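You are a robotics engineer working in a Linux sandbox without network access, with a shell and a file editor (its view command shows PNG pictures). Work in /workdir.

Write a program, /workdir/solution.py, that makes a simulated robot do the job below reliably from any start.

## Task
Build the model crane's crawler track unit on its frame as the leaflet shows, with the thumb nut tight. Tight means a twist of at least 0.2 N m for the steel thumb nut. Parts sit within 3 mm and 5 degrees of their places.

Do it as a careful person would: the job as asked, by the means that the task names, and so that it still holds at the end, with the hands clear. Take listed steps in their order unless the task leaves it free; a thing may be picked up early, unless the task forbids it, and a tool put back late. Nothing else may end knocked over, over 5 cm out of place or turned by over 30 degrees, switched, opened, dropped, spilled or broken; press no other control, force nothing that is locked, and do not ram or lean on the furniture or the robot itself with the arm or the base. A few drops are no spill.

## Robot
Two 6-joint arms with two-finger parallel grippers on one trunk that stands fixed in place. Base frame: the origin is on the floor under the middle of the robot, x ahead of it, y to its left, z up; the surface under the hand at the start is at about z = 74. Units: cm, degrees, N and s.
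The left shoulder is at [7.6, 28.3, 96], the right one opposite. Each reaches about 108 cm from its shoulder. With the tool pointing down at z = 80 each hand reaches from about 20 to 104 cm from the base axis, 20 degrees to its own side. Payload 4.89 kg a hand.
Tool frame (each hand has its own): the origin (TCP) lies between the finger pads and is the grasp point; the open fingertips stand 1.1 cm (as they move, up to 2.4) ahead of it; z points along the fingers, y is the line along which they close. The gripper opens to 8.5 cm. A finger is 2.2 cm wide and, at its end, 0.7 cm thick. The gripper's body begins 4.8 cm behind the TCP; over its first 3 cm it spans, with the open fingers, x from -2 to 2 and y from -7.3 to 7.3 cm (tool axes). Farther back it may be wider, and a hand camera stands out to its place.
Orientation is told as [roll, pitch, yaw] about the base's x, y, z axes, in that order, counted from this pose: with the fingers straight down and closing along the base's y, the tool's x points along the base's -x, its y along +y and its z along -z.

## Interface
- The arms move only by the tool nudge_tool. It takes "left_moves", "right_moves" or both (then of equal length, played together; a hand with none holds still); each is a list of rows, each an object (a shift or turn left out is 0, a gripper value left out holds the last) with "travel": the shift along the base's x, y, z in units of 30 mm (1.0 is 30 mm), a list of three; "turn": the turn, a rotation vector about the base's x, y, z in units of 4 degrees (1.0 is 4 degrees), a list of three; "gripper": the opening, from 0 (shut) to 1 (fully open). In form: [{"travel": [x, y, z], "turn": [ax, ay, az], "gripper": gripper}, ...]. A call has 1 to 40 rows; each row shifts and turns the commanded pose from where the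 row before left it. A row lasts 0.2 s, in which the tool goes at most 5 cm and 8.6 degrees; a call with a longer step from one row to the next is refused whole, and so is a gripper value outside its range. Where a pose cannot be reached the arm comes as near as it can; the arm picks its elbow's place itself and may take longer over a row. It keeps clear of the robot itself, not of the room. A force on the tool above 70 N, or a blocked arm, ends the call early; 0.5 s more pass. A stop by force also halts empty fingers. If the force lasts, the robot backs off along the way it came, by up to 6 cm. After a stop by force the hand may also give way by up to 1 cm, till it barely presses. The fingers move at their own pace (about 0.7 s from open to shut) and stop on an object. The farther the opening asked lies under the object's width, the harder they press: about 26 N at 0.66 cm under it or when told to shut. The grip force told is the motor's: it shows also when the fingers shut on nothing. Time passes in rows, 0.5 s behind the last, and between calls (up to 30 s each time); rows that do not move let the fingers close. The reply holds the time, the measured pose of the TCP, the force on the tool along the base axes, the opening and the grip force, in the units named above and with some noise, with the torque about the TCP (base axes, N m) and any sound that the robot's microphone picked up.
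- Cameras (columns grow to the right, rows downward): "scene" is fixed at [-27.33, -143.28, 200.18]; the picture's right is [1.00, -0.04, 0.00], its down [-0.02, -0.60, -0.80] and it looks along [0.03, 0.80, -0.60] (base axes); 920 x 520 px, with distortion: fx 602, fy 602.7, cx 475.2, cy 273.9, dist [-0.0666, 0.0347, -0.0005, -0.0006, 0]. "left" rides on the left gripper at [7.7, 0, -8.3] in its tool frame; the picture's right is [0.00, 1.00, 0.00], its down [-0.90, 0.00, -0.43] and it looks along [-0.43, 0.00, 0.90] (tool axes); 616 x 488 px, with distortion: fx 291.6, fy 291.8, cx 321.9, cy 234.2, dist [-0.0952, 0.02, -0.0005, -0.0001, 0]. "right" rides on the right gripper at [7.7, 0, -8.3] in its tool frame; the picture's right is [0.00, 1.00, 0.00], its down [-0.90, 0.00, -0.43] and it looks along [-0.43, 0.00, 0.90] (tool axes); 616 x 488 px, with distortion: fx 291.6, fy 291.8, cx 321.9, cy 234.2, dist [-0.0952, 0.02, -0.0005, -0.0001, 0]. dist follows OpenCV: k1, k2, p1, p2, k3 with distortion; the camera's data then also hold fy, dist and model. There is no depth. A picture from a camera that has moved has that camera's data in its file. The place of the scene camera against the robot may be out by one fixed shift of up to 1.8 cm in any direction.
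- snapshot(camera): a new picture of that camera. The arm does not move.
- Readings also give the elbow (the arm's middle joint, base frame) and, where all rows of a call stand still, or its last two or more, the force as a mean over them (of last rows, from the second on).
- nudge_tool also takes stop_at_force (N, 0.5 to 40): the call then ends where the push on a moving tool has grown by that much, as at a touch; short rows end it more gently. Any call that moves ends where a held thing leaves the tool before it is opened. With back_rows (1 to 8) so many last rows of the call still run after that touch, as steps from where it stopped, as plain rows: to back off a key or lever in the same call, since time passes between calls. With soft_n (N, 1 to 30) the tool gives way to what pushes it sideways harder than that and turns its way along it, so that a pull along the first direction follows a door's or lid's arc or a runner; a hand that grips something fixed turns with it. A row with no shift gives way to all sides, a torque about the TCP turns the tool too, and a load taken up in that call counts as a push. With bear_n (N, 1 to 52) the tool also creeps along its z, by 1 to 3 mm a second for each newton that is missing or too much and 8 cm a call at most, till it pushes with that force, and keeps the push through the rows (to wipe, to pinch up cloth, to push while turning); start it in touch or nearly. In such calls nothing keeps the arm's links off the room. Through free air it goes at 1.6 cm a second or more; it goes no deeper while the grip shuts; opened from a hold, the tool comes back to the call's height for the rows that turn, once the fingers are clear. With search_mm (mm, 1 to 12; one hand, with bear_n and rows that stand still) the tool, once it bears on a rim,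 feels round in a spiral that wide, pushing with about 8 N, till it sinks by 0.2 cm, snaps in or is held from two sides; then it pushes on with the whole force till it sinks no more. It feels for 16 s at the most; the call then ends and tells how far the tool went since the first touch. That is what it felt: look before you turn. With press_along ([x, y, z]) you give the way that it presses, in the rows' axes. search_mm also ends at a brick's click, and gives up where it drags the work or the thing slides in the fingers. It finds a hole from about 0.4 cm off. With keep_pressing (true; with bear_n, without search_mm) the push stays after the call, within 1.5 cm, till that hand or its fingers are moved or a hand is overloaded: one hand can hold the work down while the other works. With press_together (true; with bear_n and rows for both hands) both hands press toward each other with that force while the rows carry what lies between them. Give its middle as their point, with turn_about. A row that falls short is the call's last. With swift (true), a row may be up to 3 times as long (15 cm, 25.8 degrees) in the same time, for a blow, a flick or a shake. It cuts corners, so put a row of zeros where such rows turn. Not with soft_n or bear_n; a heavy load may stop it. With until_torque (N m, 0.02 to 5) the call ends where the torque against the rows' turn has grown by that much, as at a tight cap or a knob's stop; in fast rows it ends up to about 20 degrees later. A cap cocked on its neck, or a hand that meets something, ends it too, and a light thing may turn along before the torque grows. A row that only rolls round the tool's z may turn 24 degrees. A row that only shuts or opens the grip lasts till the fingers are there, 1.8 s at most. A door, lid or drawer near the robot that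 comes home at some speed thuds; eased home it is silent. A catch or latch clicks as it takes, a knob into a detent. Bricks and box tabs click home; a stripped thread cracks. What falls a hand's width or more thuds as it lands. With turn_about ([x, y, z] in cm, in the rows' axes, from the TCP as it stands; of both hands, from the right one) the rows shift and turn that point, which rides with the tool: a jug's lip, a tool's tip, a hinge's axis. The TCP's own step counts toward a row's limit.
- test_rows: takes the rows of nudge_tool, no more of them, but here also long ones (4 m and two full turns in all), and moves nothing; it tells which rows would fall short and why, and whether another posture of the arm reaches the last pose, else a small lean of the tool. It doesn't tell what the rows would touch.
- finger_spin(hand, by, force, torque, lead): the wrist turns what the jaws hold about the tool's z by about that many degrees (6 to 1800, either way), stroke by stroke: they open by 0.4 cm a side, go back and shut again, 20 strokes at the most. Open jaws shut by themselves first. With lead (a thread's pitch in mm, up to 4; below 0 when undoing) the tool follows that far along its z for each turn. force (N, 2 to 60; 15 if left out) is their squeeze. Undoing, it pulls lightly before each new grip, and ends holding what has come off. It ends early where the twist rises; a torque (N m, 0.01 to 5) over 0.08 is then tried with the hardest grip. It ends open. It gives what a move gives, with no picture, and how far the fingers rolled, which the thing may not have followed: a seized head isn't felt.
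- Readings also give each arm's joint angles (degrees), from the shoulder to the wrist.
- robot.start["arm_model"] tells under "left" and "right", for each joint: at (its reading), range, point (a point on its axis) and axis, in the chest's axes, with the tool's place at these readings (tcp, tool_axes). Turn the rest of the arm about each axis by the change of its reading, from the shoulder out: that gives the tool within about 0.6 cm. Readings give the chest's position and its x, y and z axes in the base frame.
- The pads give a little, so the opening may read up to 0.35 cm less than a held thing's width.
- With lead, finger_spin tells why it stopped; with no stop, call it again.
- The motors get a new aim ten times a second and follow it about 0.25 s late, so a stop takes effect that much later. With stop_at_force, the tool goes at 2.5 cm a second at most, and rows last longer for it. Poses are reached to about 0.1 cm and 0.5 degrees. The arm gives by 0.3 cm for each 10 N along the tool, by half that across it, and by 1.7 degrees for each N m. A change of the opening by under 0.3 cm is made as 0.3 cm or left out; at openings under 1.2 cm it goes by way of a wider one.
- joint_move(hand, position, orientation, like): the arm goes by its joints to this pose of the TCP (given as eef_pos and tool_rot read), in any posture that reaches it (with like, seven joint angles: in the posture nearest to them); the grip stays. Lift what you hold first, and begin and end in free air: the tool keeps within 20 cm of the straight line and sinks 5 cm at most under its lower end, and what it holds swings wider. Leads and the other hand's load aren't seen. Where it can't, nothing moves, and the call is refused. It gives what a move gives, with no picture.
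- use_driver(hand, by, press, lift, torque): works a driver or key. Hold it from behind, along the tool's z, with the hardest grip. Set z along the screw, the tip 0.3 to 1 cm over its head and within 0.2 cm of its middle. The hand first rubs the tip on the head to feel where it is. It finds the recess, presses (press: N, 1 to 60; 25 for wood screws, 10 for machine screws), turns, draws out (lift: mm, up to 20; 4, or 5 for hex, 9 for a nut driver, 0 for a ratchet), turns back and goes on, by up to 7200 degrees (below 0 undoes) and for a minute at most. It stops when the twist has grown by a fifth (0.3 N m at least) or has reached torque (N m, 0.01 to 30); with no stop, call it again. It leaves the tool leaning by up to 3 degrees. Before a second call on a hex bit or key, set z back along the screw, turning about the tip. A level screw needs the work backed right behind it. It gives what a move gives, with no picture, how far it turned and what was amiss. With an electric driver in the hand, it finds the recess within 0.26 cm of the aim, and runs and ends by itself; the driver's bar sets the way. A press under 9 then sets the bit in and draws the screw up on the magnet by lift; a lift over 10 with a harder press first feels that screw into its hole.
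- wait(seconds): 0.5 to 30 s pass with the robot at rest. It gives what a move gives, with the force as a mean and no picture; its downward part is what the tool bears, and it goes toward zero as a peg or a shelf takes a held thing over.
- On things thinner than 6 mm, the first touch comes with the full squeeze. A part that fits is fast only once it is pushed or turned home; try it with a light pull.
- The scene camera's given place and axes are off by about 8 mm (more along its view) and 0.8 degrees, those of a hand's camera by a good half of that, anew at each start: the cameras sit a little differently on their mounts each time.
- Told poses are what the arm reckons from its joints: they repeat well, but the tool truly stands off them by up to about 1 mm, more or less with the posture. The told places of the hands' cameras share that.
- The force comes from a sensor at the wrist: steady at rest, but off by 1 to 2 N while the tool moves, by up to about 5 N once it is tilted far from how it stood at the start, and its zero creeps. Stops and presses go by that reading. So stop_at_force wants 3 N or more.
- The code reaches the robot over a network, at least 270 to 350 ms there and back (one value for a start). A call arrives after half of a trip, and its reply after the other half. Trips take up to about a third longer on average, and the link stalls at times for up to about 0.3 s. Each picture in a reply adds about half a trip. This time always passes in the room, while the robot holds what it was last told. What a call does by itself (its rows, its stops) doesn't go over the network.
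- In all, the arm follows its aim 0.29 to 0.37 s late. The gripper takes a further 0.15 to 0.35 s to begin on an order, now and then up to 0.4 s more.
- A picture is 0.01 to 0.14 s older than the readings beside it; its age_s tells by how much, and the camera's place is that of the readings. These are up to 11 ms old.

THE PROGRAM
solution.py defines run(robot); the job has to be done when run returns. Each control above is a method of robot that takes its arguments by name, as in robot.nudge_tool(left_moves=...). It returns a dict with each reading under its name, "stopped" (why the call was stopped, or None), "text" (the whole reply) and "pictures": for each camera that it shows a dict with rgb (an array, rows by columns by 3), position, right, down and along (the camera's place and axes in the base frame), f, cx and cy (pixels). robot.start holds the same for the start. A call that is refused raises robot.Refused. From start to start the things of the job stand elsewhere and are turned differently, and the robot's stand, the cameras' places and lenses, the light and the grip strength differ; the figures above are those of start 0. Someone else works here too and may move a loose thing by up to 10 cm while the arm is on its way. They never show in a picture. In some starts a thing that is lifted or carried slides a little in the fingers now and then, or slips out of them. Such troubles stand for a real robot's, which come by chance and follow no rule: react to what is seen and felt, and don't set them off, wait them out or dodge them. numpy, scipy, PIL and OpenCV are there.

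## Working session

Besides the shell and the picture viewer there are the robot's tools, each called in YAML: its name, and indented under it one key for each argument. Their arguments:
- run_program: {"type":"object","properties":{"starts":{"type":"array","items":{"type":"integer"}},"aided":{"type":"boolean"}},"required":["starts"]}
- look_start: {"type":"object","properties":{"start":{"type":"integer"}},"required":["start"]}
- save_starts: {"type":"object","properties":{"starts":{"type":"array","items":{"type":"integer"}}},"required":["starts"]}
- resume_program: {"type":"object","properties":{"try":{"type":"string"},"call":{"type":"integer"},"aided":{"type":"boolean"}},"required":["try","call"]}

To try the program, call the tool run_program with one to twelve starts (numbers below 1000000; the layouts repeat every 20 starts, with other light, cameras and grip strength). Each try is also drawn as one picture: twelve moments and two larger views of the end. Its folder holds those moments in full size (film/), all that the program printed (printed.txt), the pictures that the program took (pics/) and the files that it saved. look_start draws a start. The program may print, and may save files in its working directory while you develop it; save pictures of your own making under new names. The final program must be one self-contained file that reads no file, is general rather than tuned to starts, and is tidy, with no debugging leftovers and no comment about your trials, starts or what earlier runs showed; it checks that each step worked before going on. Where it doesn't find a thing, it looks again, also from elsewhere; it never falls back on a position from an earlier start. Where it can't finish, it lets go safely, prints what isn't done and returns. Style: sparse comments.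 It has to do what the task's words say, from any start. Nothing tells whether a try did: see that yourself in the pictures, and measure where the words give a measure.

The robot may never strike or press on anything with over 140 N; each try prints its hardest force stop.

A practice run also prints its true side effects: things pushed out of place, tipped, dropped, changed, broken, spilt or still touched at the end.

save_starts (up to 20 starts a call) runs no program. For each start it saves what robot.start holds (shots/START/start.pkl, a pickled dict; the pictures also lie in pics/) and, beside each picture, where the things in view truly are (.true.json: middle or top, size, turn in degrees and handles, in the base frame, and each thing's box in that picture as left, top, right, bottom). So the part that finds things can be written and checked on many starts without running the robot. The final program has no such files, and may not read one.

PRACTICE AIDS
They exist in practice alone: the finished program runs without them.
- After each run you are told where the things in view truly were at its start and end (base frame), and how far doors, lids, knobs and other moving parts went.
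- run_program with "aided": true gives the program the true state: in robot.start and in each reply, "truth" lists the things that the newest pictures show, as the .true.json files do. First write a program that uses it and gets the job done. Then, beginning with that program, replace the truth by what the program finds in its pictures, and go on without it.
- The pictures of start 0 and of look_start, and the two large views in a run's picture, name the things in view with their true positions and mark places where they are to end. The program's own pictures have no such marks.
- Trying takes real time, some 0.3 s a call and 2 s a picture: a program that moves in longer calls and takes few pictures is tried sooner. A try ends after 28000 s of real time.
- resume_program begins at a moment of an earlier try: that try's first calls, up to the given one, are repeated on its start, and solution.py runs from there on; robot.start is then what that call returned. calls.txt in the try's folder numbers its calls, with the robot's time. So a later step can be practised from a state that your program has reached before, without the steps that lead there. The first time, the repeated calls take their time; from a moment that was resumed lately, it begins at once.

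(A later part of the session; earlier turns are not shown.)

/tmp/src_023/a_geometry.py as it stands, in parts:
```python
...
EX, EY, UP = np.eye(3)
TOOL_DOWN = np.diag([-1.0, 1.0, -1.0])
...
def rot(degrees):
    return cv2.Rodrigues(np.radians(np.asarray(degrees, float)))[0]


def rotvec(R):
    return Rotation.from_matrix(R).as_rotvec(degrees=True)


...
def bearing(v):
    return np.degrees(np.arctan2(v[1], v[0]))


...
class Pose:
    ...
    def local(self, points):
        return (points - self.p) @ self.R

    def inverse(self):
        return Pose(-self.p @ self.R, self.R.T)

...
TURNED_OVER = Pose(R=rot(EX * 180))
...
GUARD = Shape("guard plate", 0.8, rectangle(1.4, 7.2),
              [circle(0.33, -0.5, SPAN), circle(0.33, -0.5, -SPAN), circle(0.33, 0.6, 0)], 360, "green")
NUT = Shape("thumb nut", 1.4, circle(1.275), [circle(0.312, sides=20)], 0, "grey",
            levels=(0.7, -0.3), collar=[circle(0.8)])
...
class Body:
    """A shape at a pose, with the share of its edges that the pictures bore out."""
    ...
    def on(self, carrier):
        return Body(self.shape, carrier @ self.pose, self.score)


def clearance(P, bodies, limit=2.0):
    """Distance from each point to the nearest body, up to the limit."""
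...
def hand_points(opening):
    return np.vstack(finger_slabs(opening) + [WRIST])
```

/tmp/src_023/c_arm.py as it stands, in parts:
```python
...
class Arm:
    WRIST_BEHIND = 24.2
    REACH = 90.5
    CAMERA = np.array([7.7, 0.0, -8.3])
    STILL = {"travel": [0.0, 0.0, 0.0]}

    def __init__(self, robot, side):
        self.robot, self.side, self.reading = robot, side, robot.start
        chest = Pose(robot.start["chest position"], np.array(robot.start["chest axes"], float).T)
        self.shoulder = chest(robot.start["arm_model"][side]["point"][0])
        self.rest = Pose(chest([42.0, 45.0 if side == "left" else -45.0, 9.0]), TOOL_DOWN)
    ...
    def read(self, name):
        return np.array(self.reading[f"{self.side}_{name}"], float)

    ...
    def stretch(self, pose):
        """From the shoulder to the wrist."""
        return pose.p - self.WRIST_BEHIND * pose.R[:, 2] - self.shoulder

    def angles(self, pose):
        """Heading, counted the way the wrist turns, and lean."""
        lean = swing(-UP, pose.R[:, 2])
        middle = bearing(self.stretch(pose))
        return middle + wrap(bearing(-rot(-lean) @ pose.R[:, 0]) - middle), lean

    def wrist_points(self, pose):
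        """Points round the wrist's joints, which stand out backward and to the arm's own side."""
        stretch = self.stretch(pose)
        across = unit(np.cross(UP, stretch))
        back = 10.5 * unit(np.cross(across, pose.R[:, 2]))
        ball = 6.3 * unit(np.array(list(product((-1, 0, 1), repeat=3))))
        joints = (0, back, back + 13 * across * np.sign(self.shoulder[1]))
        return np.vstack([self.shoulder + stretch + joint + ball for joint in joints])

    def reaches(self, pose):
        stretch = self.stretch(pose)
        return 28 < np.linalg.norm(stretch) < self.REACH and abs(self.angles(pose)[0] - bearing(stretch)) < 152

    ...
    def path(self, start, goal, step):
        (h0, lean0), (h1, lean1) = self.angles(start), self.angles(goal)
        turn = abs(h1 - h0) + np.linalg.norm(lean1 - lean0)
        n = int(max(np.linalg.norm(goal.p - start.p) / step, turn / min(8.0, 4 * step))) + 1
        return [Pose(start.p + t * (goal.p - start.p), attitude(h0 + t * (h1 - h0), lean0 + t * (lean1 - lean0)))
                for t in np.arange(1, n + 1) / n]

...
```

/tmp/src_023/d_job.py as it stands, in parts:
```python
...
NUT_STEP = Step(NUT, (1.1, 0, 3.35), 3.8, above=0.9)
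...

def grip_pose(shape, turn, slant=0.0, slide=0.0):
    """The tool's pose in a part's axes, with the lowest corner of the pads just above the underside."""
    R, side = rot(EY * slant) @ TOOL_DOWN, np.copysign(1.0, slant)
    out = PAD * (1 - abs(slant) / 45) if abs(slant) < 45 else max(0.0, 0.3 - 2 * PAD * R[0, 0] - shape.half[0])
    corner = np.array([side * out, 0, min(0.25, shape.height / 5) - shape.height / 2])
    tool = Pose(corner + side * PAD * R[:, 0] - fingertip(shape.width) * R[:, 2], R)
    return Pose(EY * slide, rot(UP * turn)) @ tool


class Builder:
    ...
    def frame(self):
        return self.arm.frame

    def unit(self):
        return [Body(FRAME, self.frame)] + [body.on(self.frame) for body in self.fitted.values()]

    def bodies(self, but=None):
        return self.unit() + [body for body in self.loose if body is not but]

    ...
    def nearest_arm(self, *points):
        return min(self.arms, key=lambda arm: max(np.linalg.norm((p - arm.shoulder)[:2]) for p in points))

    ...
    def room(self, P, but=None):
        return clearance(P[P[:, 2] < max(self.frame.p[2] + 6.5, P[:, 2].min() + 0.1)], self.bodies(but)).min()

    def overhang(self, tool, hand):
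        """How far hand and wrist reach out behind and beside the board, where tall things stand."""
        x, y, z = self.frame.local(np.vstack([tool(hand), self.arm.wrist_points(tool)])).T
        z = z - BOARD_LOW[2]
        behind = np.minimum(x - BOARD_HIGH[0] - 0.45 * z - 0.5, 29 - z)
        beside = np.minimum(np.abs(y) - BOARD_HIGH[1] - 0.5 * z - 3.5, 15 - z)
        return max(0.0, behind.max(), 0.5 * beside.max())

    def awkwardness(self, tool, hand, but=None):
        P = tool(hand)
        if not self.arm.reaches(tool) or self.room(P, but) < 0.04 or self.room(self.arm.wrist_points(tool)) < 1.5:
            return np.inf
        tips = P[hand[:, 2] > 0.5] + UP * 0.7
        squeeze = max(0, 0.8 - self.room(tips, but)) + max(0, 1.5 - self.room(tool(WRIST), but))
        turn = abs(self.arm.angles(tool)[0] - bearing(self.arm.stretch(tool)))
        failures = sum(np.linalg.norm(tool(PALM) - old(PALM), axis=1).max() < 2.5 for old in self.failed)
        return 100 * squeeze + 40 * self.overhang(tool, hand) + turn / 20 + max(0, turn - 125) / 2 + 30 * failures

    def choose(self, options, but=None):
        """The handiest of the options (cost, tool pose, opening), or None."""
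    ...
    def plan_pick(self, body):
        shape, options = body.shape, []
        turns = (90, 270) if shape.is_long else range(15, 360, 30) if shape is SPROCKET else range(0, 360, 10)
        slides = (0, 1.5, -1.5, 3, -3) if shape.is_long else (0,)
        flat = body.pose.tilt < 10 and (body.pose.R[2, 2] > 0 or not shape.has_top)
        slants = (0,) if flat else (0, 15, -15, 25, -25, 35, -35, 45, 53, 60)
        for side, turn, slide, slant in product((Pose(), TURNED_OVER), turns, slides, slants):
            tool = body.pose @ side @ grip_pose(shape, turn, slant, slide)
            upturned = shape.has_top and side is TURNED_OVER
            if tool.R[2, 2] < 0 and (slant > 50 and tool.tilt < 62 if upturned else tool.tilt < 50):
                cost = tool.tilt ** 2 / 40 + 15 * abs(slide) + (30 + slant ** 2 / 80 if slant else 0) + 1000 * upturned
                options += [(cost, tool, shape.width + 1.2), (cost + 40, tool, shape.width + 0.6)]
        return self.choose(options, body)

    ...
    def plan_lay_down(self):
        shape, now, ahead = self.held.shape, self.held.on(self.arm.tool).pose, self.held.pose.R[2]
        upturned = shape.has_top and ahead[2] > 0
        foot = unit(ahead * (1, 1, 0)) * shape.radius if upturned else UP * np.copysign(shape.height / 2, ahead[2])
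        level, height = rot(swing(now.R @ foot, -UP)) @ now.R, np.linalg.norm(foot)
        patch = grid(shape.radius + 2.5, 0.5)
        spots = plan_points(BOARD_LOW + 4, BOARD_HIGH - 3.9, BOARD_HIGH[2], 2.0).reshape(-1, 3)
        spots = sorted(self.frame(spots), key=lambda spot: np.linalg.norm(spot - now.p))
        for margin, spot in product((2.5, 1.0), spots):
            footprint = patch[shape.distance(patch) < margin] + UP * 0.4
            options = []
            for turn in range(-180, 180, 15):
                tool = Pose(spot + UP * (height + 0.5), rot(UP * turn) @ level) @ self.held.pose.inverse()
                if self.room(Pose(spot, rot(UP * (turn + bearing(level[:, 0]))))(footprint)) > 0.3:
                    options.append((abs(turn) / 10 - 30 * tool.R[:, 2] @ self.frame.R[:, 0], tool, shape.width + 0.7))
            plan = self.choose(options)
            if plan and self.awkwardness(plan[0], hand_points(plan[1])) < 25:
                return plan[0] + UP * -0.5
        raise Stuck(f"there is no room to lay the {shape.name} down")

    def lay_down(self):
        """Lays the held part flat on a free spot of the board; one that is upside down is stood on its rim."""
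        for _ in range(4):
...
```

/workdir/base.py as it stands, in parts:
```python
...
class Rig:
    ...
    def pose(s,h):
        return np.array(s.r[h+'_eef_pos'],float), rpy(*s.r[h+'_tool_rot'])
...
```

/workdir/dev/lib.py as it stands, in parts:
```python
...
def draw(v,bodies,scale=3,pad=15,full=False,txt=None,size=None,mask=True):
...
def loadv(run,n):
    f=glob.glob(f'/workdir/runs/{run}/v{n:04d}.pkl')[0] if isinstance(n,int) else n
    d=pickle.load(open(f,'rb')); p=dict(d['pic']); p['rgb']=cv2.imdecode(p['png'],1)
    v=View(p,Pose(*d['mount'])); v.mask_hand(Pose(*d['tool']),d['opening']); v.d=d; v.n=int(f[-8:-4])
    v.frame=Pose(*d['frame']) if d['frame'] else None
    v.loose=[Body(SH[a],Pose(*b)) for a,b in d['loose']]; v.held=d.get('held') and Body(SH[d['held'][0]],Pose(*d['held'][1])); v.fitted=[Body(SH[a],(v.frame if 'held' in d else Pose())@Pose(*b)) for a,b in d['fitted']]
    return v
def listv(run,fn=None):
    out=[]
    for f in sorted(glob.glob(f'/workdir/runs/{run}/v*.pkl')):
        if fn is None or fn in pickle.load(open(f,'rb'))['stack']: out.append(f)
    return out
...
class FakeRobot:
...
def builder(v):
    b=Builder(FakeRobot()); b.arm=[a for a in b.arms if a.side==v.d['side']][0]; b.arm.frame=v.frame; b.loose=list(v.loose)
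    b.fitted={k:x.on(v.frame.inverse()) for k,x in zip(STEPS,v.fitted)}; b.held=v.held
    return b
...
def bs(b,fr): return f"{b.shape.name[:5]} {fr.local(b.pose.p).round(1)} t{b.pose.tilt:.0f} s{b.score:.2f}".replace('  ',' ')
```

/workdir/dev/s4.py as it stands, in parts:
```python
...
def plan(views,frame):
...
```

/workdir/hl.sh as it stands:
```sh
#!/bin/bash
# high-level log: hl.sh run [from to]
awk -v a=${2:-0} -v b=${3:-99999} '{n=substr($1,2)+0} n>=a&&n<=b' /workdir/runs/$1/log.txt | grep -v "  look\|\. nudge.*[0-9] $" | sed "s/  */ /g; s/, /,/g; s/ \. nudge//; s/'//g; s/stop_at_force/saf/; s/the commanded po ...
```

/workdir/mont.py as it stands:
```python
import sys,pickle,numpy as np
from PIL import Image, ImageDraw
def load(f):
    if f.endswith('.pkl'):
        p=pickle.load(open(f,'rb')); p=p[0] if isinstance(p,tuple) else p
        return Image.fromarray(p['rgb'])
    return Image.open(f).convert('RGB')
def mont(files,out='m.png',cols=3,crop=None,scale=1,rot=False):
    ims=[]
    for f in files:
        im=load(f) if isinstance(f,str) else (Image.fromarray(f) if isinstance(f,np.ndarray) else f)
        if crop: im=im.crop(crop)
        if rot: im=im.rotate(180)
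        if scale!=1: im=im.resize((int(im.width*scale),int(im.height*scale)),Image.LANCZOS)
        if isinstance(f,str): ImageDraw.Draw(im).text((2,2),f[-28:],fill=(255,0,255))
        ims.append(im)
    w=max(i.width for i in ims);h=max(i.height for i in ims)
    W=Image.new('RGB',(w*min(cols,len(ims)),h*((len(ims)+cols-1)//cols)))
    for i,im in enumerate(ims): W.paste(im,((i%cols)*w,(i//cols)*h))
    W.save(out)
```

```bash
cd /workdir && cat dev/hooks.py dev/x_trace.py dev/x_drop.py mkresume.py dev/u5.py
```

```text
# ================= dev hooks
import pickle, traceback, time as _time
np.set_printoptions(precision=3, suppress=True, linewidth=200)
_LOG = open('log.txt', 'w')
_S = dict(n=0, truth={}, t=0, depth=0, b=None)
def log(*a): print(f"[{_S['n']} {_S['t']:.0f}]", *a, file=_LOG, flush=True)
def _fmt(x):
    if isinstance(x, Body): return f"{x.shape.name} {_fmt(x.pose)} s={x.score:.2f}"
    if isinstance(x, Pose):
        R = x.R if x.R[2, 2] > 0 else TOOL_DOWN @ x.R
        return f"{x.p} n={np.degrees(R[:2,2]).round(1)} yaw={bearing(R[:,0]):.1f}"
    if isinstance(x, (list, tuple)): return '(' + ', '.join(map(_fmt, x)) + ')'
    if isinstance(x, View): return f"view{getattr(x,'n','')}"
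    if isinstance(x, Arm): return x.side
    if isinstance(x, Shape): return x.name
    if isinstance(x, Step): return f'step{STEPS.index(x)}'
    if isinstance(x, float): return f"{x:.3f}"
    return str(x)
class _Proxy:
    def __init__(s, r):
        s.r = r; s.start = r.start; s.Refused = r.Refused; s._truth(r.start)
    def _truth(s, r):
        by = {}
        for t in r.get('truth') or []: by.setdefault(t['name'], []).append(t)
        _S['truth'].update(by); _S['last'] = by
    def __getattr__(s, name):
        def f(**k):
            _S['n'] += 1
            try: r = getattr(s.r, name)(**k)
            except s.Refused as e:
                log('REFUSED', name, e); raise
            _S['t'] = r.get('t', _S['t'])
            if name == 'snapshot': s._truth(r)
            elif name == 'test_rows': log('  test_rows', r['text'])
            else:
                h = k.get('hand') or ('left' if 'left_moves' in k else 'right')
                extra = [l for l in r['text'].split('\n') if not l.startswith(('left_', 'right_', 'chest', 't:', 'left joints', 'right joints'))]
                opts = {a: b for a, b in k.items() if not a.endswith('_moves')}
                log('  .', name[:5], h[0], opts or '', r[h + '_eef_pos'], r[h + '_tool_rot'], 'F', r[h + '_wrist_force'], 'M', r[h + '_wrist_torque'], 'w', r[h + '_gripper_width'], r[h + '_grasp_force'], extra or '')
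            return r
        return f
def _trace(owner, name, args=False):
    g = globals()
    fn = getattr(owner, name, None) if owner else g.get(name)
    if fn is None: return
    def w(*a, **k):
        _S['depth'] += 1
        t = _time.process_time()
        try: r = fn(*a, **k)
        finally: _S['depth'] -= 1
        t = _time.process_time() - t
        log(name, _fmt(a[1:]) if args else '', '->', _fmt(r), f'cpu{t:.0f}' if t > 3 else '')
        return r
    if owner: setattr(owner, name, w)
    else: g[name] = w
_look = Arm.look
def _look2(self):
    v = _look(self); v.n = _S['n']
    pic = dict(png=cv2.imencode('.png', v.rgb)[1], position=v.told.p, right=v.told.R[:, 0], down=v.told.R[:, 1], along=v.told.R[:, 2], f=v.focal[0], fy=v.focal[1], cx=v.centre[0], cy=v.centre[1], dist=v.dist)
    P = lambda p: None if p is None else (p.p, p.R)
    b = _S['b']
    pickle.dump(dict(pic=pic, mount=P(self.mount), tool=P(v.tool), opening=self.opening, frame=P(self.frame), side=self.side, truth=_S.get('last'),
                     loose=[(x.shape.name, P(x.pose)) for x in b.loose], fitted=[(x.shape.name, P(x.pose)) for x in b.fitted.values()], held=b.held and (b.held.shape.name, P(b.held.pose)),
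                     stack=[f.name for f in traceback.extract_stack()[-12:-1] if f.name != 'w']), open(f"v{v.n:04d}.pkl", 'wb'))
    log('  look', self.side[0])
    return v
Arm.look = _look2
_init = Builder.__init__
def _init2(self, robot):
    _init(self, robot); _S['b'] = self
Builder.__init__ = _init2
_run = run
def run(robot):
    try: _run(_Proxy(robot))
    except Exception:
        log(traceback.format_exc()); raise
    finally: log('cpu', _time.process_time())
_NAMES = {'drive sprocket': SPROCKET, 'idler wheel': IDLER, 'road wheel': ROAD_WHEEL, 'crawler track': TRACK, 'guard plate': GUARD, 'steel thumb nut': NUT}
def _truth_body(t, frame):
    sh = _NAMES[t['name']]; c = np.array(t['centre']); q = frame.local(c)
    R = rot(EY * t['tilt'] * (1 if q[0] > 5 else -1)) @ rot(UP * (t['yaw'] + (90 if sh.is_long else 0)))
    return Body(sh, Pose(c, R))
for _n in ('spot_frame', 'calibrate', 'find_parts'): _trace(None, _n)
_refine = refine
def refine(*a, **k):
    r = _refine(*a, **k); who = traceback.extract_stack()[-2].name
    if who in ('inspect', 'pick', 'measure_held', 'nut_height'):
        log('   refine', who, _fmt(r.on(_S['b'].frame.inverse())))
    return r
_mh = Builder.measure_held
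def _mh2(self):
    a = _fmt(self.held); r = _mh(self); log('HELD', a, '=>', _fmt(self.held), r); return r
Builder.measure_held = _mh2
for _n in ('plan_pick', 'pick', 'plan_seat', 'locate', 'insert', 'attempt', 'lay_down', 'plan_lay_down', 'carry', 'nut_height', 'tighten', 'inspect'): _trace(Builder, _n, _n in ('locate', 'attempt', 'insert'))
_trace(Arm, 'wring')
_rng = np.random.default_rng(); _go = Arm.go; _S['drops'] = {}
def _go2(self, *goals, **k):
    b = _S['b']; key = len(b.fitted)
    if k.get('step') == 2.5 and _rng.random() < 0.7 and _S['drops'].get(key, 0) < 1:
        _S['drops'][key] = _S['drops'].get(key, 0) + 1
        n = max(1, int(len(goals) * _rng.uniform(0.3, 1.1)))
        self.move(*goals[:n], step=2.5, hold=0)
        self.move(*(goals[n:n + 2] or goals[-1:]), step=1.0, opening=min(8.5, self.opening + 1.0), hold=3)
        self.move(self.aim + UP * 2.5); self.grip(0); log('DROP: left the tool')
        return False
    return _go(self, *goals, **k)
Arm.go = _go2
def _tight(self): self.tight = True
Builder.tighten = _tight
_loc = Builder.locate
def _loc2(self, g):
    r = _loc(self, g)
    log('   TRUE', [(t['centre'], t['tilt'], t['yaw']) for k, v in _S['truth'].items() if g.shape.name in k for t in v])
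    return r
Builder.locate = _loc2
"""mkresume.py RUN CALL [extra x_ modules]: builds solution.py that restores builder state as of that call"""
import sys,glob,pickle,os,numpy as np
run,call=sys.argv[1],int(sys.argv[2])
st={}
for f in sorted(glob.glob(f'/workdir/runs/{run}/v*.pkl')):
    if int(f[-8:-4])>call: break
    d=pickle.load(open(f,'rb'))
    if d['frame']: st[d['side']]=[[np.asarray(x).tolist() for x in d[k]] for k in ('mount','frame')]; last=d
L=lambda bs:[(n,[np.asarray(x).tolist() for x in p]) for n,p in bs]
open('/workdir/dev/x_resume.py','w').write(f'''
_ST={st!r}; _FIT={L(last['fitted'])!r}; _LOOSE={L(last['loose'])!r}; _SIDE={last['side']!r}
_SH={{s.shape.name:s.shape for s in STEPS}}
def _ff(self):
    for a in self.arms:
        a.mount,a.frame=(Pose(p,np.array(R)) for p,R in _ST[a.side])
        if a.side==_SIDE: self.arm=a
    self.fitted={{k:Body(_SH[n],Pose(p,np.array(R))) for k,(n,(p,R)) in zip(STEPS,_FIT)}}
    self.loose=[Body(_SH[n],Pose(p,np.array(R))) for n,(p,R) in _LOOSE]
    if '_prelude' in globals(): _prelude(self)
Builder.find_frame=_ff
Builder.calibrate=lambda *a:None
''')
os.system('python3 /workdir/build.py trace resume '+' '.join(sys.argv[3:]))
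from lib import *
run=sys.argv[1]; ims=[]
for n in map(int,sys.argv[2:]):
    f=min(listv(run),key=lambda f:abs(int(f[-8:-4])-n)); v=loadv(run,f)
    im=cv2.resize(v.rgb,(400,317),interpolation=cv2.INTER_AREA); cv2.putText(im,str(v.n),(2,14),0,0.5,(255,0,0),1); ims.append(im)
while len(ims)%3: ims.append(ims[0]*0)
cv2.imwrite('/workdir/m.png',np.vstack([np.hstack(ims[i:i+3]) for i in range(0,len(ims),3)])[...,::-1])
```

```bash
cd /workdir/dev && cat > w1.py <<'E'
from lib import *
run='024_start69'
vs=[loadv(run,n) for n in (356,358)]
b=builder(vs[1]); g=[x for x in b.loose if x.shape is GUARD][0]
ims=[draw(v,g,size=500) for v in vs]
h=max(i.shape[0] for i in ims); cv2.imwrite('../m.png',np.hstack([cv2.copyMakeBorder(i,0,h-i.shape[0],0,0,0) for i in ims])[...,::-1])
print(bs(g,b.frame), b.arm.side)
for side,turn,slide,slant in product((Pose(),TURNED_OVER),(90,270),(0,1.5,-1.5,3,-3,4.5,-4.5),(0,)):
    tool=g.pose@side@grip_pose(GUARD,turn,slant,slide)
    if tool.R[2,2]>0: continue
    for op in (GUARD.width+1.2,GUARD.width+0.6):
        hand=hand_points(op); P=tool(hand); c=clearance(P,b.bodies(g))
        print(turn,slide,slant,op,round(tool.tilt),b.arm.reaches(tool),round(b.room(P,g),2),hand[c.argmin()],b.frame.local(P[c.argmin()]),round(b.room(b.arm.wrist_points(tool)),2),b.overhang(tool,hand))
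E
python3 w1.py
```

```text
guard [-0.5 -0.7 3.1] t46 s1.00 left
90 0 0 4.0 46 True -0.23 [-0.55   2.581  1.819] [-2.509 -0.117  1.469] 2.0 0.0
90 0 0 3.4 46 True -0.25 [1.1   2.075 2.338] [-1.827 -1.785  1.482] 2.0 0.0
90 1.5 0 4.0 46 True -0.3 [-1.1    2.188  2.269] [-1.86   1.917  1.436] 2.0 0.0
90 1.5 0 3.4 46 True -0.32 [-0.55   2.075  2.338] [-1.746  1.364  1.472] 2.0 0.0
90 -1.5 0 4.0 46 True -0.2 [0.55  2.581 1.819] [-2.576 -2.716  1.477] 2.0 0.0
90 -1.5 0 3.4 46 True -0.24 [-0.55   2.075  2.338] [-1.824 -1.635  1.482] 2.0 0.0
90 3 0 4.0 46 True -0.33 [0.55  2.188 2.269] [-1.863  1.767  1.437] 2.0 0.0
90 3 0 3.4 46 True -0.33 [0.55  2.263 2.338] [-1.866  1.767  1.335] 2.0 0.0
90 -3 0 4.0 46 True -0.17 [0.55  2.75  2.269] [-2.406 -4.222  1.049] 2.0 0.0
90 -3 0 3.4 46 True -0.24 [-1.1    2.075  2.338] [-1.848 -2.584  1.485] 2.0 0.0
90 4.5 0 4.0 46 True -0.25 [1.1   2.    2.269] [-1.709  2.714  1.569] 2.0 0.0
90 4.5 0 3.4 46 True -0.33 [1.1   2.075 2.338] [-1.712  2.714  1.468] 2.0 0.0
90 -4.5 0 4.0 46 True -0.23 [1.1   2.    2.269] [-1.941 -6.283  1.598] 2.0 0.0
90 -4.5 0 3.4 46 True -0.3 [1.1   2.075 2.338] [-1.943 -6.283  1.497] 2.0 0.0
270 0 0 4.0 46 True -0.23 [ 0.55  -2.581  1.819] [-2.509 -0.117  1.469] 2.0 0.0
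270 0 0 3.4 46 True -0.25 [-1.1   -2.075  2.338] [-1.827 -1.785  1.482] 2.0 0.0
270 1.5 0 4.0 46 True -0.3 [ 1.1   -2.188  2.269] [-1.86   1.917  1.436] 2.0 0.0
270 1.5 0 3.4 46 True -0.32 [ 0.55  -2.075  2.338] [-1.746  1.364  1.472] 2.0 0.0
270 -1.5 0 4.0 46 True -0.2 [-0.55  -2.581  1.819] [-2.576 -2.716  1.477] 2.0 0.0
270 -1.5 0 3.4 46 True -0.24 [ 0.55  -2.075  2.338] [-1.824 -1.635  1.482] 2.0 0.0
270 3 0 4.0 46 True -0.33 [-0.55  -2.188  2.269] [-1.863  1.767  1.437] 2.0 0.0
270 3 0 3.4 46 True -0.33 [-0.55  -2.263  2.338] [-1.866  1.767  1.335] 2.0 0.0
270 -3 0 4.0 46 True -0.17 [-1.1   -2.75   2.269] [-2.42  -4.772  1.051] 2.0 0.0
270 -3 0 3.4 46 True -0.24 [ 1.1   -2.075  2.338] [-1.848 -2.584  1.485] 2.0 0.0
270 4.5 0 4.0 46 True -0.25 [-1.1   -2.     2.269] [-1.709  2.714  1.569] 2.0 0.0
270 4.5 0 3.4 46 True -0.33 [-1.1   -2.075  2.338] [-1.712  2.714  1.468] 2.0 0.0
270 -4.5 0 4.0 46 True -0.23 [-1.1   -2.     2.269] [-1.941 -6.283  1.598] 2.0 0.0
270 -4.5 0 3.4 46 True -0.3 [-1.1   -2.075  2.338] [-1.943 -6.283  1.497] 2.0 0.0
```

View /workdir/m.png

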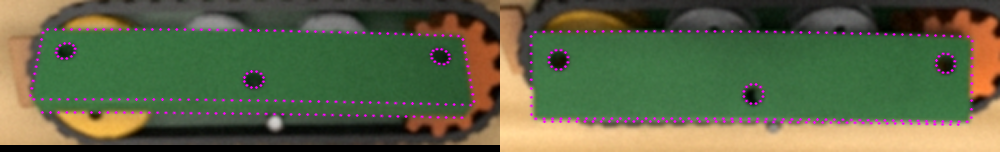

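```bash
cd /workdir && python3 - <<'E'
import re
p='src/d_job.py'; s=open(p).read()
s=s.replace('''def grip_pose(shape, turn, slant=0.0, slide=0.0):
    """The tool's pose in a part's axes, with the lowest corner of the pads just above the underside."""
''','''def grip_pose(shape, turn, slant=0.0, slide=0.0, cant=0.0):
    """The tool's pose in a part's axes, with the lowest corner of the pads just above the underside.

    The slant leans the tool about the line along which it closes, the cant toward one finger.
    """
''')
s=s.replace("return Pose(EY * slide, rot(UP * turn)) @ tool","return Pose(EY * slide, rot(UP * turn) @ rot(EX * cant)) @ tool")
s=s.replace('''        for side, turn, slide, slant in product((Pose(), TURNED_OVER), turns, slides, slants):
            tool = body.pose @ side @ grip_pose(shape, turn, slant, slide)
            upturned = shape.has_top and side is TURNED_OVER
            if tool.R[2, 2] < 0 and (slant > 50 and tool.tilt < 62 if upturned else tool.tilt < 50):
                cost = tool.tilt ** 2 / 40 + 15 * abs(slide) + (30 + slant ** 2 / 80 if slant else 0) + 1000 * upturned
''','''        cants = (0, 15, -15, 30, -30) if shape.is_long and not flat else (0,)
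        for side, turn, slant, slide, cant in product((Pose(), TURNED_OVER), turns, slants, slides, cants):
            tool = body.pose @ side @ grip_pose(shape, turn, slant, slide, cant)
            upturned = shape.has_top and side is TURNED_OVER
            if tool.R[2, 2] < 0 and (slant > 50 and tool.tilt < 62 if upturned else tool.tilt < 50):
                cost = tool.tilt ** 2 / 40 + (30 + slant ** 2 / 80 if slant else 0)
                cost += 15 * abs(slide) + 8 * abs(cant) + 1000 * upturned
''')
s=s.replace('''                    options.append((abs(turn) / 10 - 30 * tool.R[:, 2] @ self.frame.R[:, 0], tool, shape.width + 0.7))
''','''                    # A part on its rim is taken again from its other side, so neither side may face the robot.
                    outward = tool.R[:, 2] @ unit((spot - self.arm.shoulder) * (1, 1, 0))
                    cost = abs(turn) / 10 + (200 * abs(outward) if upturned else -30 * outward)
                    options.append((cost, tool, shape.width + 0.7))
''')
open(p,'w').write(s)
E
cd dev && cat > w2.py <<'E'
from lib import *
v=loadv('024_start69',358)
b=builder(v); g=[x for x in b.loose if x.shape is GUARD][0]
t=time.time(); pl=b.plan_pick(g); print(time.time()-t, pl and (b.frame.local(pl[0].p),pl[0].tilt,pl[1]))
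b.held=g.on(pl[0].inverse()); print(b.held.pose.p,b.held.pose.tilt)
for n in (356,372):
    v=loadv('024_start65',n); b=builder(v); b.loose=[]
    Arm.tool=property(lambda s:v.tool)
    goal=b.plan_lay_down(); nut=b.held.on(goal)
    print('lay',goal.p,goal.tilt,b.arm.angles(goal)[0]-bearing(b.arm.stretch(goal)),nut.pose.R[:,2])
    pl=b.plan_pick(nut); print('pick',pl[0].p,pl[0].tilt,b.arm.angles(pl[0])[0]-bearing(b.arm.stretch(pl[0])),nut.on(pl[0].inverse()).pose.R[:,2])
E
python3 w2.py; ../hl.sh 024_start64 495 506 | cut -c1-250
```

```text
0.20886659622192383 (array([-1.834, -4.175,  5.163]), np.float64(39.00856282595025), np.float64(4.0))
[2.163 0.    3.647] 28.90455563305442
lay [51.2   -6.669 78.268] 29.951677355626714 97.79219634057131 [0.758 0.652 0.   ]
pick [53.824 -4.426 78.27 ] 30.0008658047557 -105.12976306596593 [ 0.866  0.    -0.5  ]
lay [51.185 -6.708 78.296] 29.775802987090778 98.38966543585724 [ 0.751  0.66  -0.   ]
pick [53.809 -4.408 78.27 ] 30.00002091227046 -104.63518010955863 [ 0.866 -0.    -0.5  ]
[497 1183] pick -> True 
[498 1183] refine measure_held nut [ -5.14 -12.05 1.41] n=[-57.2 -2.9] yaw=93.6 s=0.72
[498 1183] refine measure_held nut [ -5.13 -12.05 1.42 ] n=[-57.2 -2.9] yaw=93.7 s=0.70
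[498 1183] refine measure_held nut [ -5.13 -12.05 1.41] n=[-57.2 -2.8] yaw=93.6 s=0.68
[498 1183] refine measure_held nut [ -5.13 -12.05 1.41] n=[-57.2 -2.9] yaw=93.7 s=0.70
[498 1183] HELD nut [-0.65 0. 2.34] n=[-49.8 1.1] yaw=-68.3 s=0.85 => nut [-0.61 0.09 2.33] n=[-50.8 -0.6] yaw=-67.6 s=0.72 False
[498 1183] insert (step6) -> False 
[498 1183] plan_lay_down -> [ 50.75 -15.05 77.69] n=[-49.9 -9.4] yaw=-167.7 
[499 1188] carry -> True 
[500 1192] r {saf: 6} [50.75,-15.29,77.81] [-1.5,62.4,167.5] F [2.7,1.9,2.5] M [-0.09,0.59,-0.26] w 2.59 29.7 [the right forearm leant on something,up to 79 N,hardest press of base,trunk or arm so far: 78 N,stops so far: 1,stopped in row 13 (right ha
[501 1193] r {saf: 6} [50.8,-15.37,77.82] [-1.4,62.4,167.5] F [3.1,1.8,2.7] M [-0.08,0.65,-0.25] w 2.59 30.1 [the right forearm leant on something,up to 79 N,hardest press of base,trunk or arm so far: 78 N,stops so far: 2,stopped in row 4 (right hand
[502 1195] r [50.85,-15.33,77.84] [-1.5,62.4,167.5] F [2.9,1.5,3.1] M [-0.07,0.61,-0.22] w 3.28 0.0 [hardest press of base,trunk or arm so far: 78 N,stops so far: 2]
[503 1197] r [48.63,-14.94,79.99] [-1.5,62.4,167.5] F [3.2,1.7,2.1] M [-0.1,0.52,-0.26] w 3.28 0.1 [hardest press of base,trunk or arm so far: 78 N,stops so far: 2]
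[503 1197] lay_down -> None 
[503 1197] attempt (step6) -> None 
[504 1204] r [55.65,-15.82,82.8] [0.1,0.0,0.3] F [0.5,-0.5,-0.1] M [0.06,0.06,0.02] w 8.5 0.1 [hardest press of base,trunk or arm so far: 78 N,stops so far: 2]
[505 1206] r [55.44,-15.79,82.61] [0.1,0.0,0.3] F [1.1,-0.5,-0.1] M [0.07,0.15,0.01] w 8.5 0.0 [hardest press of base,trunk or arm so far: 78 N,stops so far: 2]
```

```bash
cd /workdir/dev && cat > w3.py <<'E'
from lib import *
st=FakeRobot.start
m=st['arm_model']['right']
for k,v in m.items(): print(k,np.array(v))
E
python3 w3.py; grep -c . ../runs/024_start64/calls.txt; sed -n 498,503p ../runs/024_start64/calls.txt | cut -c1-200; grep -l "leant\|struck" ../runs/*/log.txt; ls ../runs/024_start64/film; grep -h "leant" ../runs/*/log.txt | cut -c1-230
```

```text
at [ 3.28 12.32  0.   86.92 99.18 90.    3.27]
range [[-170.  170.]
 [ -95.  112.]
 [   0.    0.]
 [   2.  164.]
 [ -66.  273.]
 [-170.  170.]
 [-175.  175.]]
point [[  6.   -42.     0.  ]
 [  5.21 -28.22   0.  ]
 [  5.21 -28.22   0.  ]
 [ 15.02 -40.78  41.52]
 [ 53.64 -38.57  35.23]
 [ 52.92 -25.89  35.23]
 [ 62.89 -25.31  25.22]]
axis [[ 0.     0.     1.   ]
 [-0.057  0.998  0.   ]
 [ 0.     0.     0.   ]
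 [-0.057  0.998  0.   ]
 [ 0.057 -0.998  0.   ]
 [-0.998 -0.057  0.001]
 [-0.001  0.    -1.   ]]
slides [False False False False False False False]
tcp [ 62.88 -25.31  11.01]
tool_axes [[-1.    -0.     0.001]
 [-0.     1.     0.   ]
 [-0.001  0.    -1.   ]]
527
498 1183.6 s snapshot
499 1188.3 s nudge_tool
500 1191.6 s nudge_tool
501 1193.0 s nudge_tool
502 1194.7 s nudge_tool
503 1197.0 s nudge_tool
../runs/024_start64/log.txt
00_0s.png
01_29s.png
02_74s.png
03_105s.png
04_193s.png
05_270s.png
06_399s.png
07_518s.png
08_714s.png
09_883s.png
10_1152s.png
11_1248s.png
[500 1192]   . nudge r {'stop_at_force': 6} [50.75, -15.29, 77.81] [-1.5, 62.4, 167.5] F [2.7, 1.9, 2.5] M [-0.09, 0.59, -0.26] w 2.59 29.7 ['the right forearm leant on something, up to 79 N', 'hardest press of base, trunk or arm 
[501 1193]   . nudge r {'stop_at_force': 6} [50.8, -15.37, 77.82] [-1.4, 62.4, 167.5] F [3.1, 1.8, 2.7] M [-0.08, 0.65, -0.25] w 2.59 30.1 ['the right forearm leant on something, up to 79 N', 'hardest press of base, trunk or arm s
```

```bash
cd /workdir/dev && cat > w3.py <<'E'
from lib import *
st=FakeRobot.start
def fk(side,q):
    m=st['arm_model'][side]; pts=[np.array(p,float) for p in m['point']]; ax=[np.array(a,float) for a in m['axis']]
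    T=Pose(); out=[]
    for k in range(7):
        out.append((T(pts[k]),T.R@ax[k]))
        if k==2: continue
        R=rot(ax[k]*(q[k]-m['at'][k])); T=T@Pose(pts[k]-R@pts[k],R)
    tool=T@Pose(m['tcp'],np.array(m['tool_axes']).T)
    c=np.array(st['chest position'])
    return [(p+c,a) for p,a in out],tool+c
def ik(side,goal,q0=None):
    m=st['arm_model'][side]; q=np.array(m['at'] if q0 is None else q0,float)
    def f(q):
        t=fk(side,q)[1]; return np.r_[t.p-goal.p,rotvec(t.R@goal.R.T)/3,q[2]]
    return least_squares(f,q).x
if __name__=='__main__':
    v=loadv('024_start64',498); b=builder(v); b.loose=[]
    R=Rotation.from_euler('xyz',[-1.5,62.4,167.5],degrees=True).as_matrix()@TOOL_DOWN
    tool=Pose([50.75,-15.29,77.81],R)
    print(v.frame.p,b.arm.wrist_points(tool)[:,2].min(),b.room(b.arm.wrist_points(tool)),b.arm.angles(tool),bearing(b.arm.stretch(tool)))
    q=ik('right',v.tool)
    for p in b.arm.path(v.tool,tool,2): q=ik('right',p,q)
    print(q)
    for p,a in fk('right',q)[0]: print(p,a)
E
python3 w3.py; cat ../runs/024_start64/printed.txt | tail -5
```

```text
[57.448 -3.454 75.948] 75.85713260876345 1.7477459205193886 (np.float64(168.408465146765), array([-11.703, -61.303,   0.   ])) 52.381660125633495
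[  32.178   55.906    0.     130.853  241.213  127.183 -155.867]
[  6.   -42.    95.99] [0. 0. 1.]
[ -1.351 -30.318  95.99 ] [-0.533  0.846  0.   ]
[ -1.351 -30.318  95.99 ] [0. 0. 0.]
[ 35.418 -22.658 119.807] [-0.533  0.846 -0.   ]
[ 31.518 -25.12   80.888] [ 0.533 -0.846  0.   ]
[ 24.757 -14.369  80.894] [-0.492 -0.31  -0.814]
[ 38.381 -12.929  84.395] [ 0.871 -0.166 -0.463]
The track unit is built and the thumb nut is tight.
```

View /workdir/runs/024_start64/film/10_1152s.png

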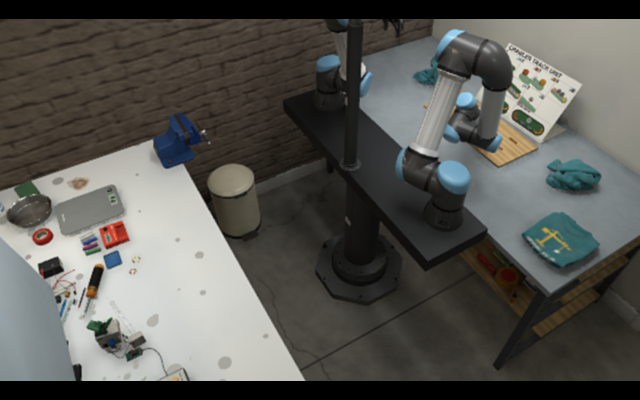

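```bash
cd /workdir && python3 - <<'E'
p='src/c_arm.py'; s=open(p).read()
old=s[s.index('    def wrist_points'):s.index('    def reaches')]
new='''    def wrist_points(self, pose):
        """Points round the wrist's joints, which stand out backward and to the arm's own side."""
        stretch, aside = self.stretch(pose), np.copysign(self.WRIST_ASIDE, self.shoulder[1])
        pan = bearing(stretch) + np.degrees(np.arcsin(aside / max(self.WRIST_ASIDE, np.hypot(*stretch[:2]))))
        across = rot(UP * pan) @ EY
        back = 10.0 * unit(np.cross(across, pose.R[:, 2]))
        ball = 7.0 * unit(np.array(list(product((-1, 0, 1), repeat=3))))
        return np.vstack([self.shoulder + stretch + joint + ball for joint in (0, back, back + aside * across)])

'''
s=s.replace(old,new).replace("    WRIST_BEHIND = 24.2\n","    WRIST_BEHIND, WRIST_ASIDE = 24.2, 13.3\n")
open(p,'w').write(s)
p='src/d_job.py'; s=open(p).read()
s=s.replace("self.room(self.arm.wrist_points(tool)) < 1.5:","self.room(self.arm.wrist_points(tool)) < 1.9:")
open(p,'w').write(s)
E
cd dev && python3 w3.py | head -1; python3 w2.py; cat > w4.py <<'E'
from w3 import *
rng=np.random.default_rng(0)
for run in ['024_start63','024_start64','024_start65','024_start66','024_start67','024_start68','024_start70','023_start51','023_start54','023_start55','023_start58']:
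  v=loadv(run,listv(run)[-1])
  for k in range(3):
    b=builder(v); b.loose=[]; b.fitted.pop(NUT_STEP,None)
    while 1:
        nut=Body(NUT,v.frame@Pose([rng.uniform(-8,14),rng.uniform(-24,24),0.1])@TURNED_OVER)
        if b.room(nut.pose(NUT.hull)+UP*0.1)>0.05: break
    b.arm=b.nearest_arm(nut.pose.p,v.frame.p); out=[run,b.arm.side[0],v.frame.local(nut.pose.p).round(0)[:2]]
    q=None
    for it in range(4):
        pl=b.plan_pick(nut)
        if not pl: out.append('NOPLAN'); break
        b.held=nut.on(pl[0].inverse()); Arm.tool=property(lambda s:pl[0])
        if b.held.pose.tilt<8: out.append('ok'); break
        try: goal=b.plan_lay_down()
        except Stuck: out.append('STUCK'); break
        nut=b.held.on(goal)
        for t in (pl[0],goal):
            q=None
            for p in b.arm.path(b.arm.rest,t,8): q=ik(b.arm.side,p,q)
            out.append(f'[t{t.tilt:.0f} z{fk(b.arm.side,q)[0][4][0][2]-74:.1f} j5 {q[5]:.0f} j6 {q[6]:.0f}]')
    print(*out)
E
python3 w4.py
```

```text
[57.448 -3.454 75.948] 73.88780817815987 -0.21963396974281224 (np.float64(168.408465146765), array([-11.703, -61.303,   0.   ])) 52.381660125633495
0.16892266273498535 (array([-1.834, -4.175,  5.163]), np.float64(39.00856282595025), np.float64(4.0))
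[2.163 0.    3.647] 28.90455563305442
lay [51.2   -6.669 78.268] 29.951677355626714 97.79219634057131 [0.758 0.652 0.   ]
pick [53.824 -4.426 78.27 ] 30.0008658047557 -105.12976306596593 [ 0.866  0.    -0.5  ]
lay [51.185 -6.708 78.296] 29.775802987090778 98.38966543585724 [ 0.751  0.66  -0.   ]
pick [53.809 -4.408 78.27 ] 30.00002091227046 -104.63518010955863 [ 0.866 -0.    -0.5  ]
024_start63 r [  6. -11.] [t53 z23.4 j5 43 j6 53] [t37 z26.4 j5 56 j6 -117] [t30 z25.4 j5 120 j6 91] [t60 z21.3 j5 144 j6 -52] ok
024_start63 r [ -7. -23.] [t53 z26.6 j5 95 j6 -4] [t37 z24.7 j5 127 j6 100] [t30 z27.2 j5 62 j6 -112] [t60 z8.9 j5 135 j6 -145] okTraceback (most recent call last):
  File "/workdir/dev/w4.py", line 13, in <module>
    pl=b.plan_pick(nut)
  File "/workdir/src/d_job.py", line 228, in plan_pick
    return self.choose(options, body)
           ~~~~~~~~~~~^^^^^^^^^^^^^^^
  File "/workdir/src/d_job.py", line 101, in choose
    cost += self.awkwardness(tool, hands[opening], but)
            ~~~~~~~~~~~~~~~~^^^^^^^^^^^^^^^^^^^^^^^^^^^
  File "/workdir/src/d_job.py", line 86, in awkwardness
    if not self.arm.reaches(tool) or self.room(P, but) < 0.04 or self.room(self.arm.wrist_points(tool)) < 1.9:
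                                     ~~~~~~~~~^^^^^^^^
  File "/workdir/src/d_job.py", line 74, in room
    return clearance(P[P[:, 2] < max(self.frame.p[2] + 6.5, P[:, 2].min() + 0.1)], self.bodies(but)).min()
                                     ^^^^^^^^^^^^
AttributeError: 'NoneType' object has no attribute 'p'
```

```bash
cd /workdir/dev && sed -i 's/b.arm=b.nearest_arm(nut.pose.p,v.frame.p);/b.arm=b.nearest_arm(nut.pose.p,v.frame.p); b.arm.frame=v.frame;/' w4.py && time python3 w4.py | cut -c4-
```

```text
_start63 r [  6. -11.] [t53 z23.4 j5 43 j6 53] [t37 z26.4 j5 56 j6 -117] [t30 z25.4 j5 120 j6 91] [t60 z21.3 j5 144 j6 -52] ok
_start63 r [ -7. -23.] [t53 z26.6 j5 95 j6 -4] [t37 z24.7 j5 127 j6 100] [t30 z27.2 j5 62 j6 -112] [t60 z8.9 j5 135 j6 -145] ok
_start63 l [10. 20.] [t53 z23.2 j5 137 j6 -55] [t37 z26.2 j5 124 j6 115] [t30 z25.5 j5 60 j6 -91] [t60 z8.7 j5 133 j6 -147] ok
_start64 l [ 5. 11.] [t53 z25.7 j5 120 j6 -26] [t37 z26.1 j5 56 j6 -115] [t30 z25.8 j5 120 j6 97] [t60 z23.2 j5 133 j6 -32] ok
_start64 l [ 4. 21.] [t53 z25.8 j5 118 j6 -24] [t37 z21.3 j5 125 j6 68] [t30 z28.9 j5 69 j6 -137] [t60 z9.5 j5 139 j6 -138] ok
_start64 r [ 10. -24.] [t53 z23.8 j5 135 j6 -49] [t37 z26.8 j5 122 j6 123] [t30 z25.4 j5 60 j6 -92] [t60 z9.6 j5 140 j6 -136] ok
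_start65 r [ 11. -22.] [t53 z24.6 j5 130 j6 -40] [t37 z20.7 j5 124 j6 62] [t30 z29.1 j5 70 j6 -141] [t60 z11.3 j5 146 j6 -122] ok
_start65 l [11.  2.] [t53 z25.0 j5 128 j6 -36] [t37 z25.6 j5 55 j6 -110] [t30 z26.0 j5 120 j6 100] [t60 z22.2 j5 140 j6 -43] ok
_start65 l [ -7. -18.] [t53 z26.6 j5 84 j6 4] [t37 z24.4 j5 127 j6 98] [t30 z27.0 j5 62 j6 -111] [t60 z8.6 j5 133 j6 -147] ok
_start66 l [7. 7.] [t53 z25.0 j5 128 j6 -36] [t37 z27.2 j5 59 j6 -127] [t30 z24.5 j5 120 j6 81] [t60 z23.3 j5 131 j6 -31] ok
_start66 r [ 6. -6.] [t53 z21.9 j5 40 j6 65] [t37 z26.9 j5 58 j6 -124] [t30 z24.7 j5 120 j6 84] [t60 z23.6 j5 131 j6 -31] ok
_start66 l [14. 23.] [t53 z20.6 j5 142 j6 -75] [t37 z24.6 j5 127 j6 99] [t30 z26.9 j5 61 j6 -110] [t60 z11.1 j5 145 j6 -123] ok
_start67 l [7. 7.] [t53 z22.1 j5 40 j6 64] [t37 z27.0 j5 58 j6 -123] [t30 z24.7 j5 120 j6 83] [t60 z22.1 j5 141 j6 -45] ok
_start67 r [ 7. -5.] [t53 z25.0 j5 129 j6 -38] [t37 z25.8 j5 55 j6 -111] [t30 z25.9 j5 120 j6 96] [t60 z21.9 j5 142 j6 -47] ok
_start67 r [-5. 11.] [t53 z24.6 j5 131 j6 -42] [t37 z24.2 j5 127 j6 95] [t30 z27.2 j5 62 j6 -111] [t60 z8.5 j5 131 j6 -149] ok
_start68 r [ 4. -9.] [t53 z24.6 j5 50 j6 40] [t37 z26.2 j5 56 j6 -116] [t30 z25.7 j5 120 j6 96] [t60 z23.2 j5 132 j6 -32] ok
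_start68 l [ 3. 19.] [t53 z25.9 j5 116 j6 -22] [t37 z26.6 j5 57 j6 -121] [t30 z25.1 j5 120 j6 89] [t60 z9.8 j5 141 j6 -134] ok
_start68 r [13. -7.] [t53 z23.4 j5 136 j6 -52] [t37 z25.6 j5 55 j6 -110] [t30 z25.9 j5 120 j6 98] [t60 z19.7 j5 147 j6 -64] ok
_start70 r [ 5. -9.] [t53 z23.7 j5 45 j6 50] [t37 z26.5 j5 56 j6 -118] [t30 z25.5 j5 120 j6 92] [t60 z23.8 j5 126 j6 -24] ok
_start70 r [ 5. -8.] [t53 z23.6 j5 44 j6 50] [t37 z26.5 j5 56 j6 -118] [t30 z25.5 j5 120 j6 92] [t60 z23.8 j5 126 j6 -24] ok
_start70 l [ 1. 19.] [t53 z26.1 j5 114 j6 -19] [t37 z27.9 j5 62 j6 -135] [t30 z24.1 j5 119 j6 77] [t60 z8.7 j5 134 j6 -147] ok
_start51 l [-6. 16.] [t53 z26.4 j5 92 j6 -1] [t37 z23.4 j5 127 j6 89] [t30 z28.1 j5 65 j6 -125] [t60 z9.6 j5 140 j6 -136] ok
_start51 r [  9. -13.] [t53 z25.0 j5 127 j6 -35] [t37 z25.1 j5 54 j6 -106] [t30 z26.2 j5 119 j6 102] [t60 z22.3 j5 139 j6 -41] ok
_start51 r [ 11. -21.] [t53 z24.5 j5 131 j6 -41] [t37 z20.4 j5 123 j6 59] [t30 z29.1 j5 70 j6 -141] [t60 z10.7 j5 144 j6 -126] ok
_start54 l [ 2. 14.] [t53 z12.3 j5 130 j6 -141] [t37 z23.9 j5 53 j6 -93] [t30 z25.3 j5 60 j6 -91] [t30 z25.3 j5 60 j6 -91] [t30 z25.3 j5 60 j6 -91] [t30 z25.3 j5 60 j6 -91] [t30 z25.3 j5 60 j6 -91] [t30 z25.3 j5 60 j6 -91]
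_start54 r [ -3. -22.] [t53 z26.2 j5 110 j6 -16] [t37 z23.1 j5 127 j6 85] [t30 z27.9 j5 64 j6 -122] [t60 z9.2 j5 138 j6 -141] ok
_start54 l [-6.  4.] [t53 z17.9 j5 143 j6 -94] [t37 z26.6 j5 57 j6 -120] [t30 z25.3 j5 120 j6 90] [t60 z10.1 j5 142 j6 -132] ok
_start55 l [-4. 21.] [t53 z26.2 j5 110 j6 -16] [t37 z23.0 j5 127 j6 85] [t30 z28.1 j5 65 j6 -126] [t60 z9.2 j5 138 j6 -140] ok
_start55 l [ 6. 21.] [t53 z24.2 j5 133 j6 -44] [t37 z25.6 j5 125 j6 110] [t30 z26.2 j5 60 j6 -101] [t60 z22.8 j5 136 j6 -37] ok
_start55 l [ 2. 22.] [t53 z25.0 j5 128 j6 -35] [t37 z21.0 j5 124 j6 65] [t30 z28.9 j5 69 j6 -138] [t60 z9.1 j5 137 j6 -141] ok
_start58 l [ 6. 24.] [t53 z24.8 j5 128 j6 -37] [t37 z21.0 j5 124 j6 65] [t30 z28.9 j5 69 j6 -139] [t60 z9.1 j5 138 j6 -141] ok
_start58 r [13. -2.] [t53 z24.5 j5 130 j6 -40] [t37 z24.1 j5 53 j6 -96] [t30 z26.9 j5 118 j6 111] [t60 z21.5 j5 142 j6 -48] ok
_start58 l [ 9. -0.] [t53 z25.8 j5 119 j6 -25] [t37 z25.4 j5 54 j6 -109] [t30 z26.0 j5 120 j6 100] [t60 z22.1 j5 139 j6 -42] ok
real	0m29.682s
user	0m29.838s
sys	0m0.032s
```

```bash
cd /workdir && python3 - <<'E'
p='src/d_job.py'; s=open(p).read()
s=s.replace('''        P = tool(hand)
        if not self.arm.reaches(tool) or self.room(P, but) < 0.04 or self.room(self.arm.wrist_points(tool)) < 1.9:
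            return np.inf
''','''        P, wrist_height = tool(hand), self.arm.wrist_points(tool)[:, 2].min() - self.frame.p[2]
        if not self.arm.reaches(tool) or wrist_height < 4 or self.room(P, but) < 0.04:
            return np.inf
''')
s=s.replace('''                    # A part on its rim is taken again from its other side, so neither side may face the robot.
''','')
s=s.replace('''            plan = self.choose(options)
            if plan and self.awkwardness(plan[0], hand_points(plan[1])) < 25:
                return plan[0] + UP * -0.5
''','''            plan = self.choose(options)
            if plan:
                # A part on its rim must be open to the hand from its other side too.
                again = Pose(spot, rot(UP * 180 * upturned)) @ (plan[0] + -spot)
                if max(self.awkwardness(tool, hand_points(plan[1])) for tool in (plan[0], again)) < 25:
                    return plan[0] + UP * -0.5
''')
open(p,'w').write(s)
E
cd dev; sed -i 's/for k in range(3)/for k in range(8)/' w4.py; time python3 w4.py > /tmp/w4.txt; grep -vc " ok$" /tmp/w4.txt;  grep -v " ok$" /tmp/w4.txt; grep -o " z[0-9.]*" /tmp/w4.txt | sort -t z -k2 -n | head -3; grep -o "j5 [0-9.]*" /tmp/w4.txt | sort -k2 -n | sed -n '1p;$p';  grep -o "j6 [-0-9.]*" /tmp/w4.txt | sort -k2 -n | sed -n '1p;$p'
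```

```text
0
 z12.4
 z12.5
 z12.6
j5 30
j5 150
j6 -153
j6 137
real	1m24.107s
user	1m24.184s
sys	0m0.088s
```

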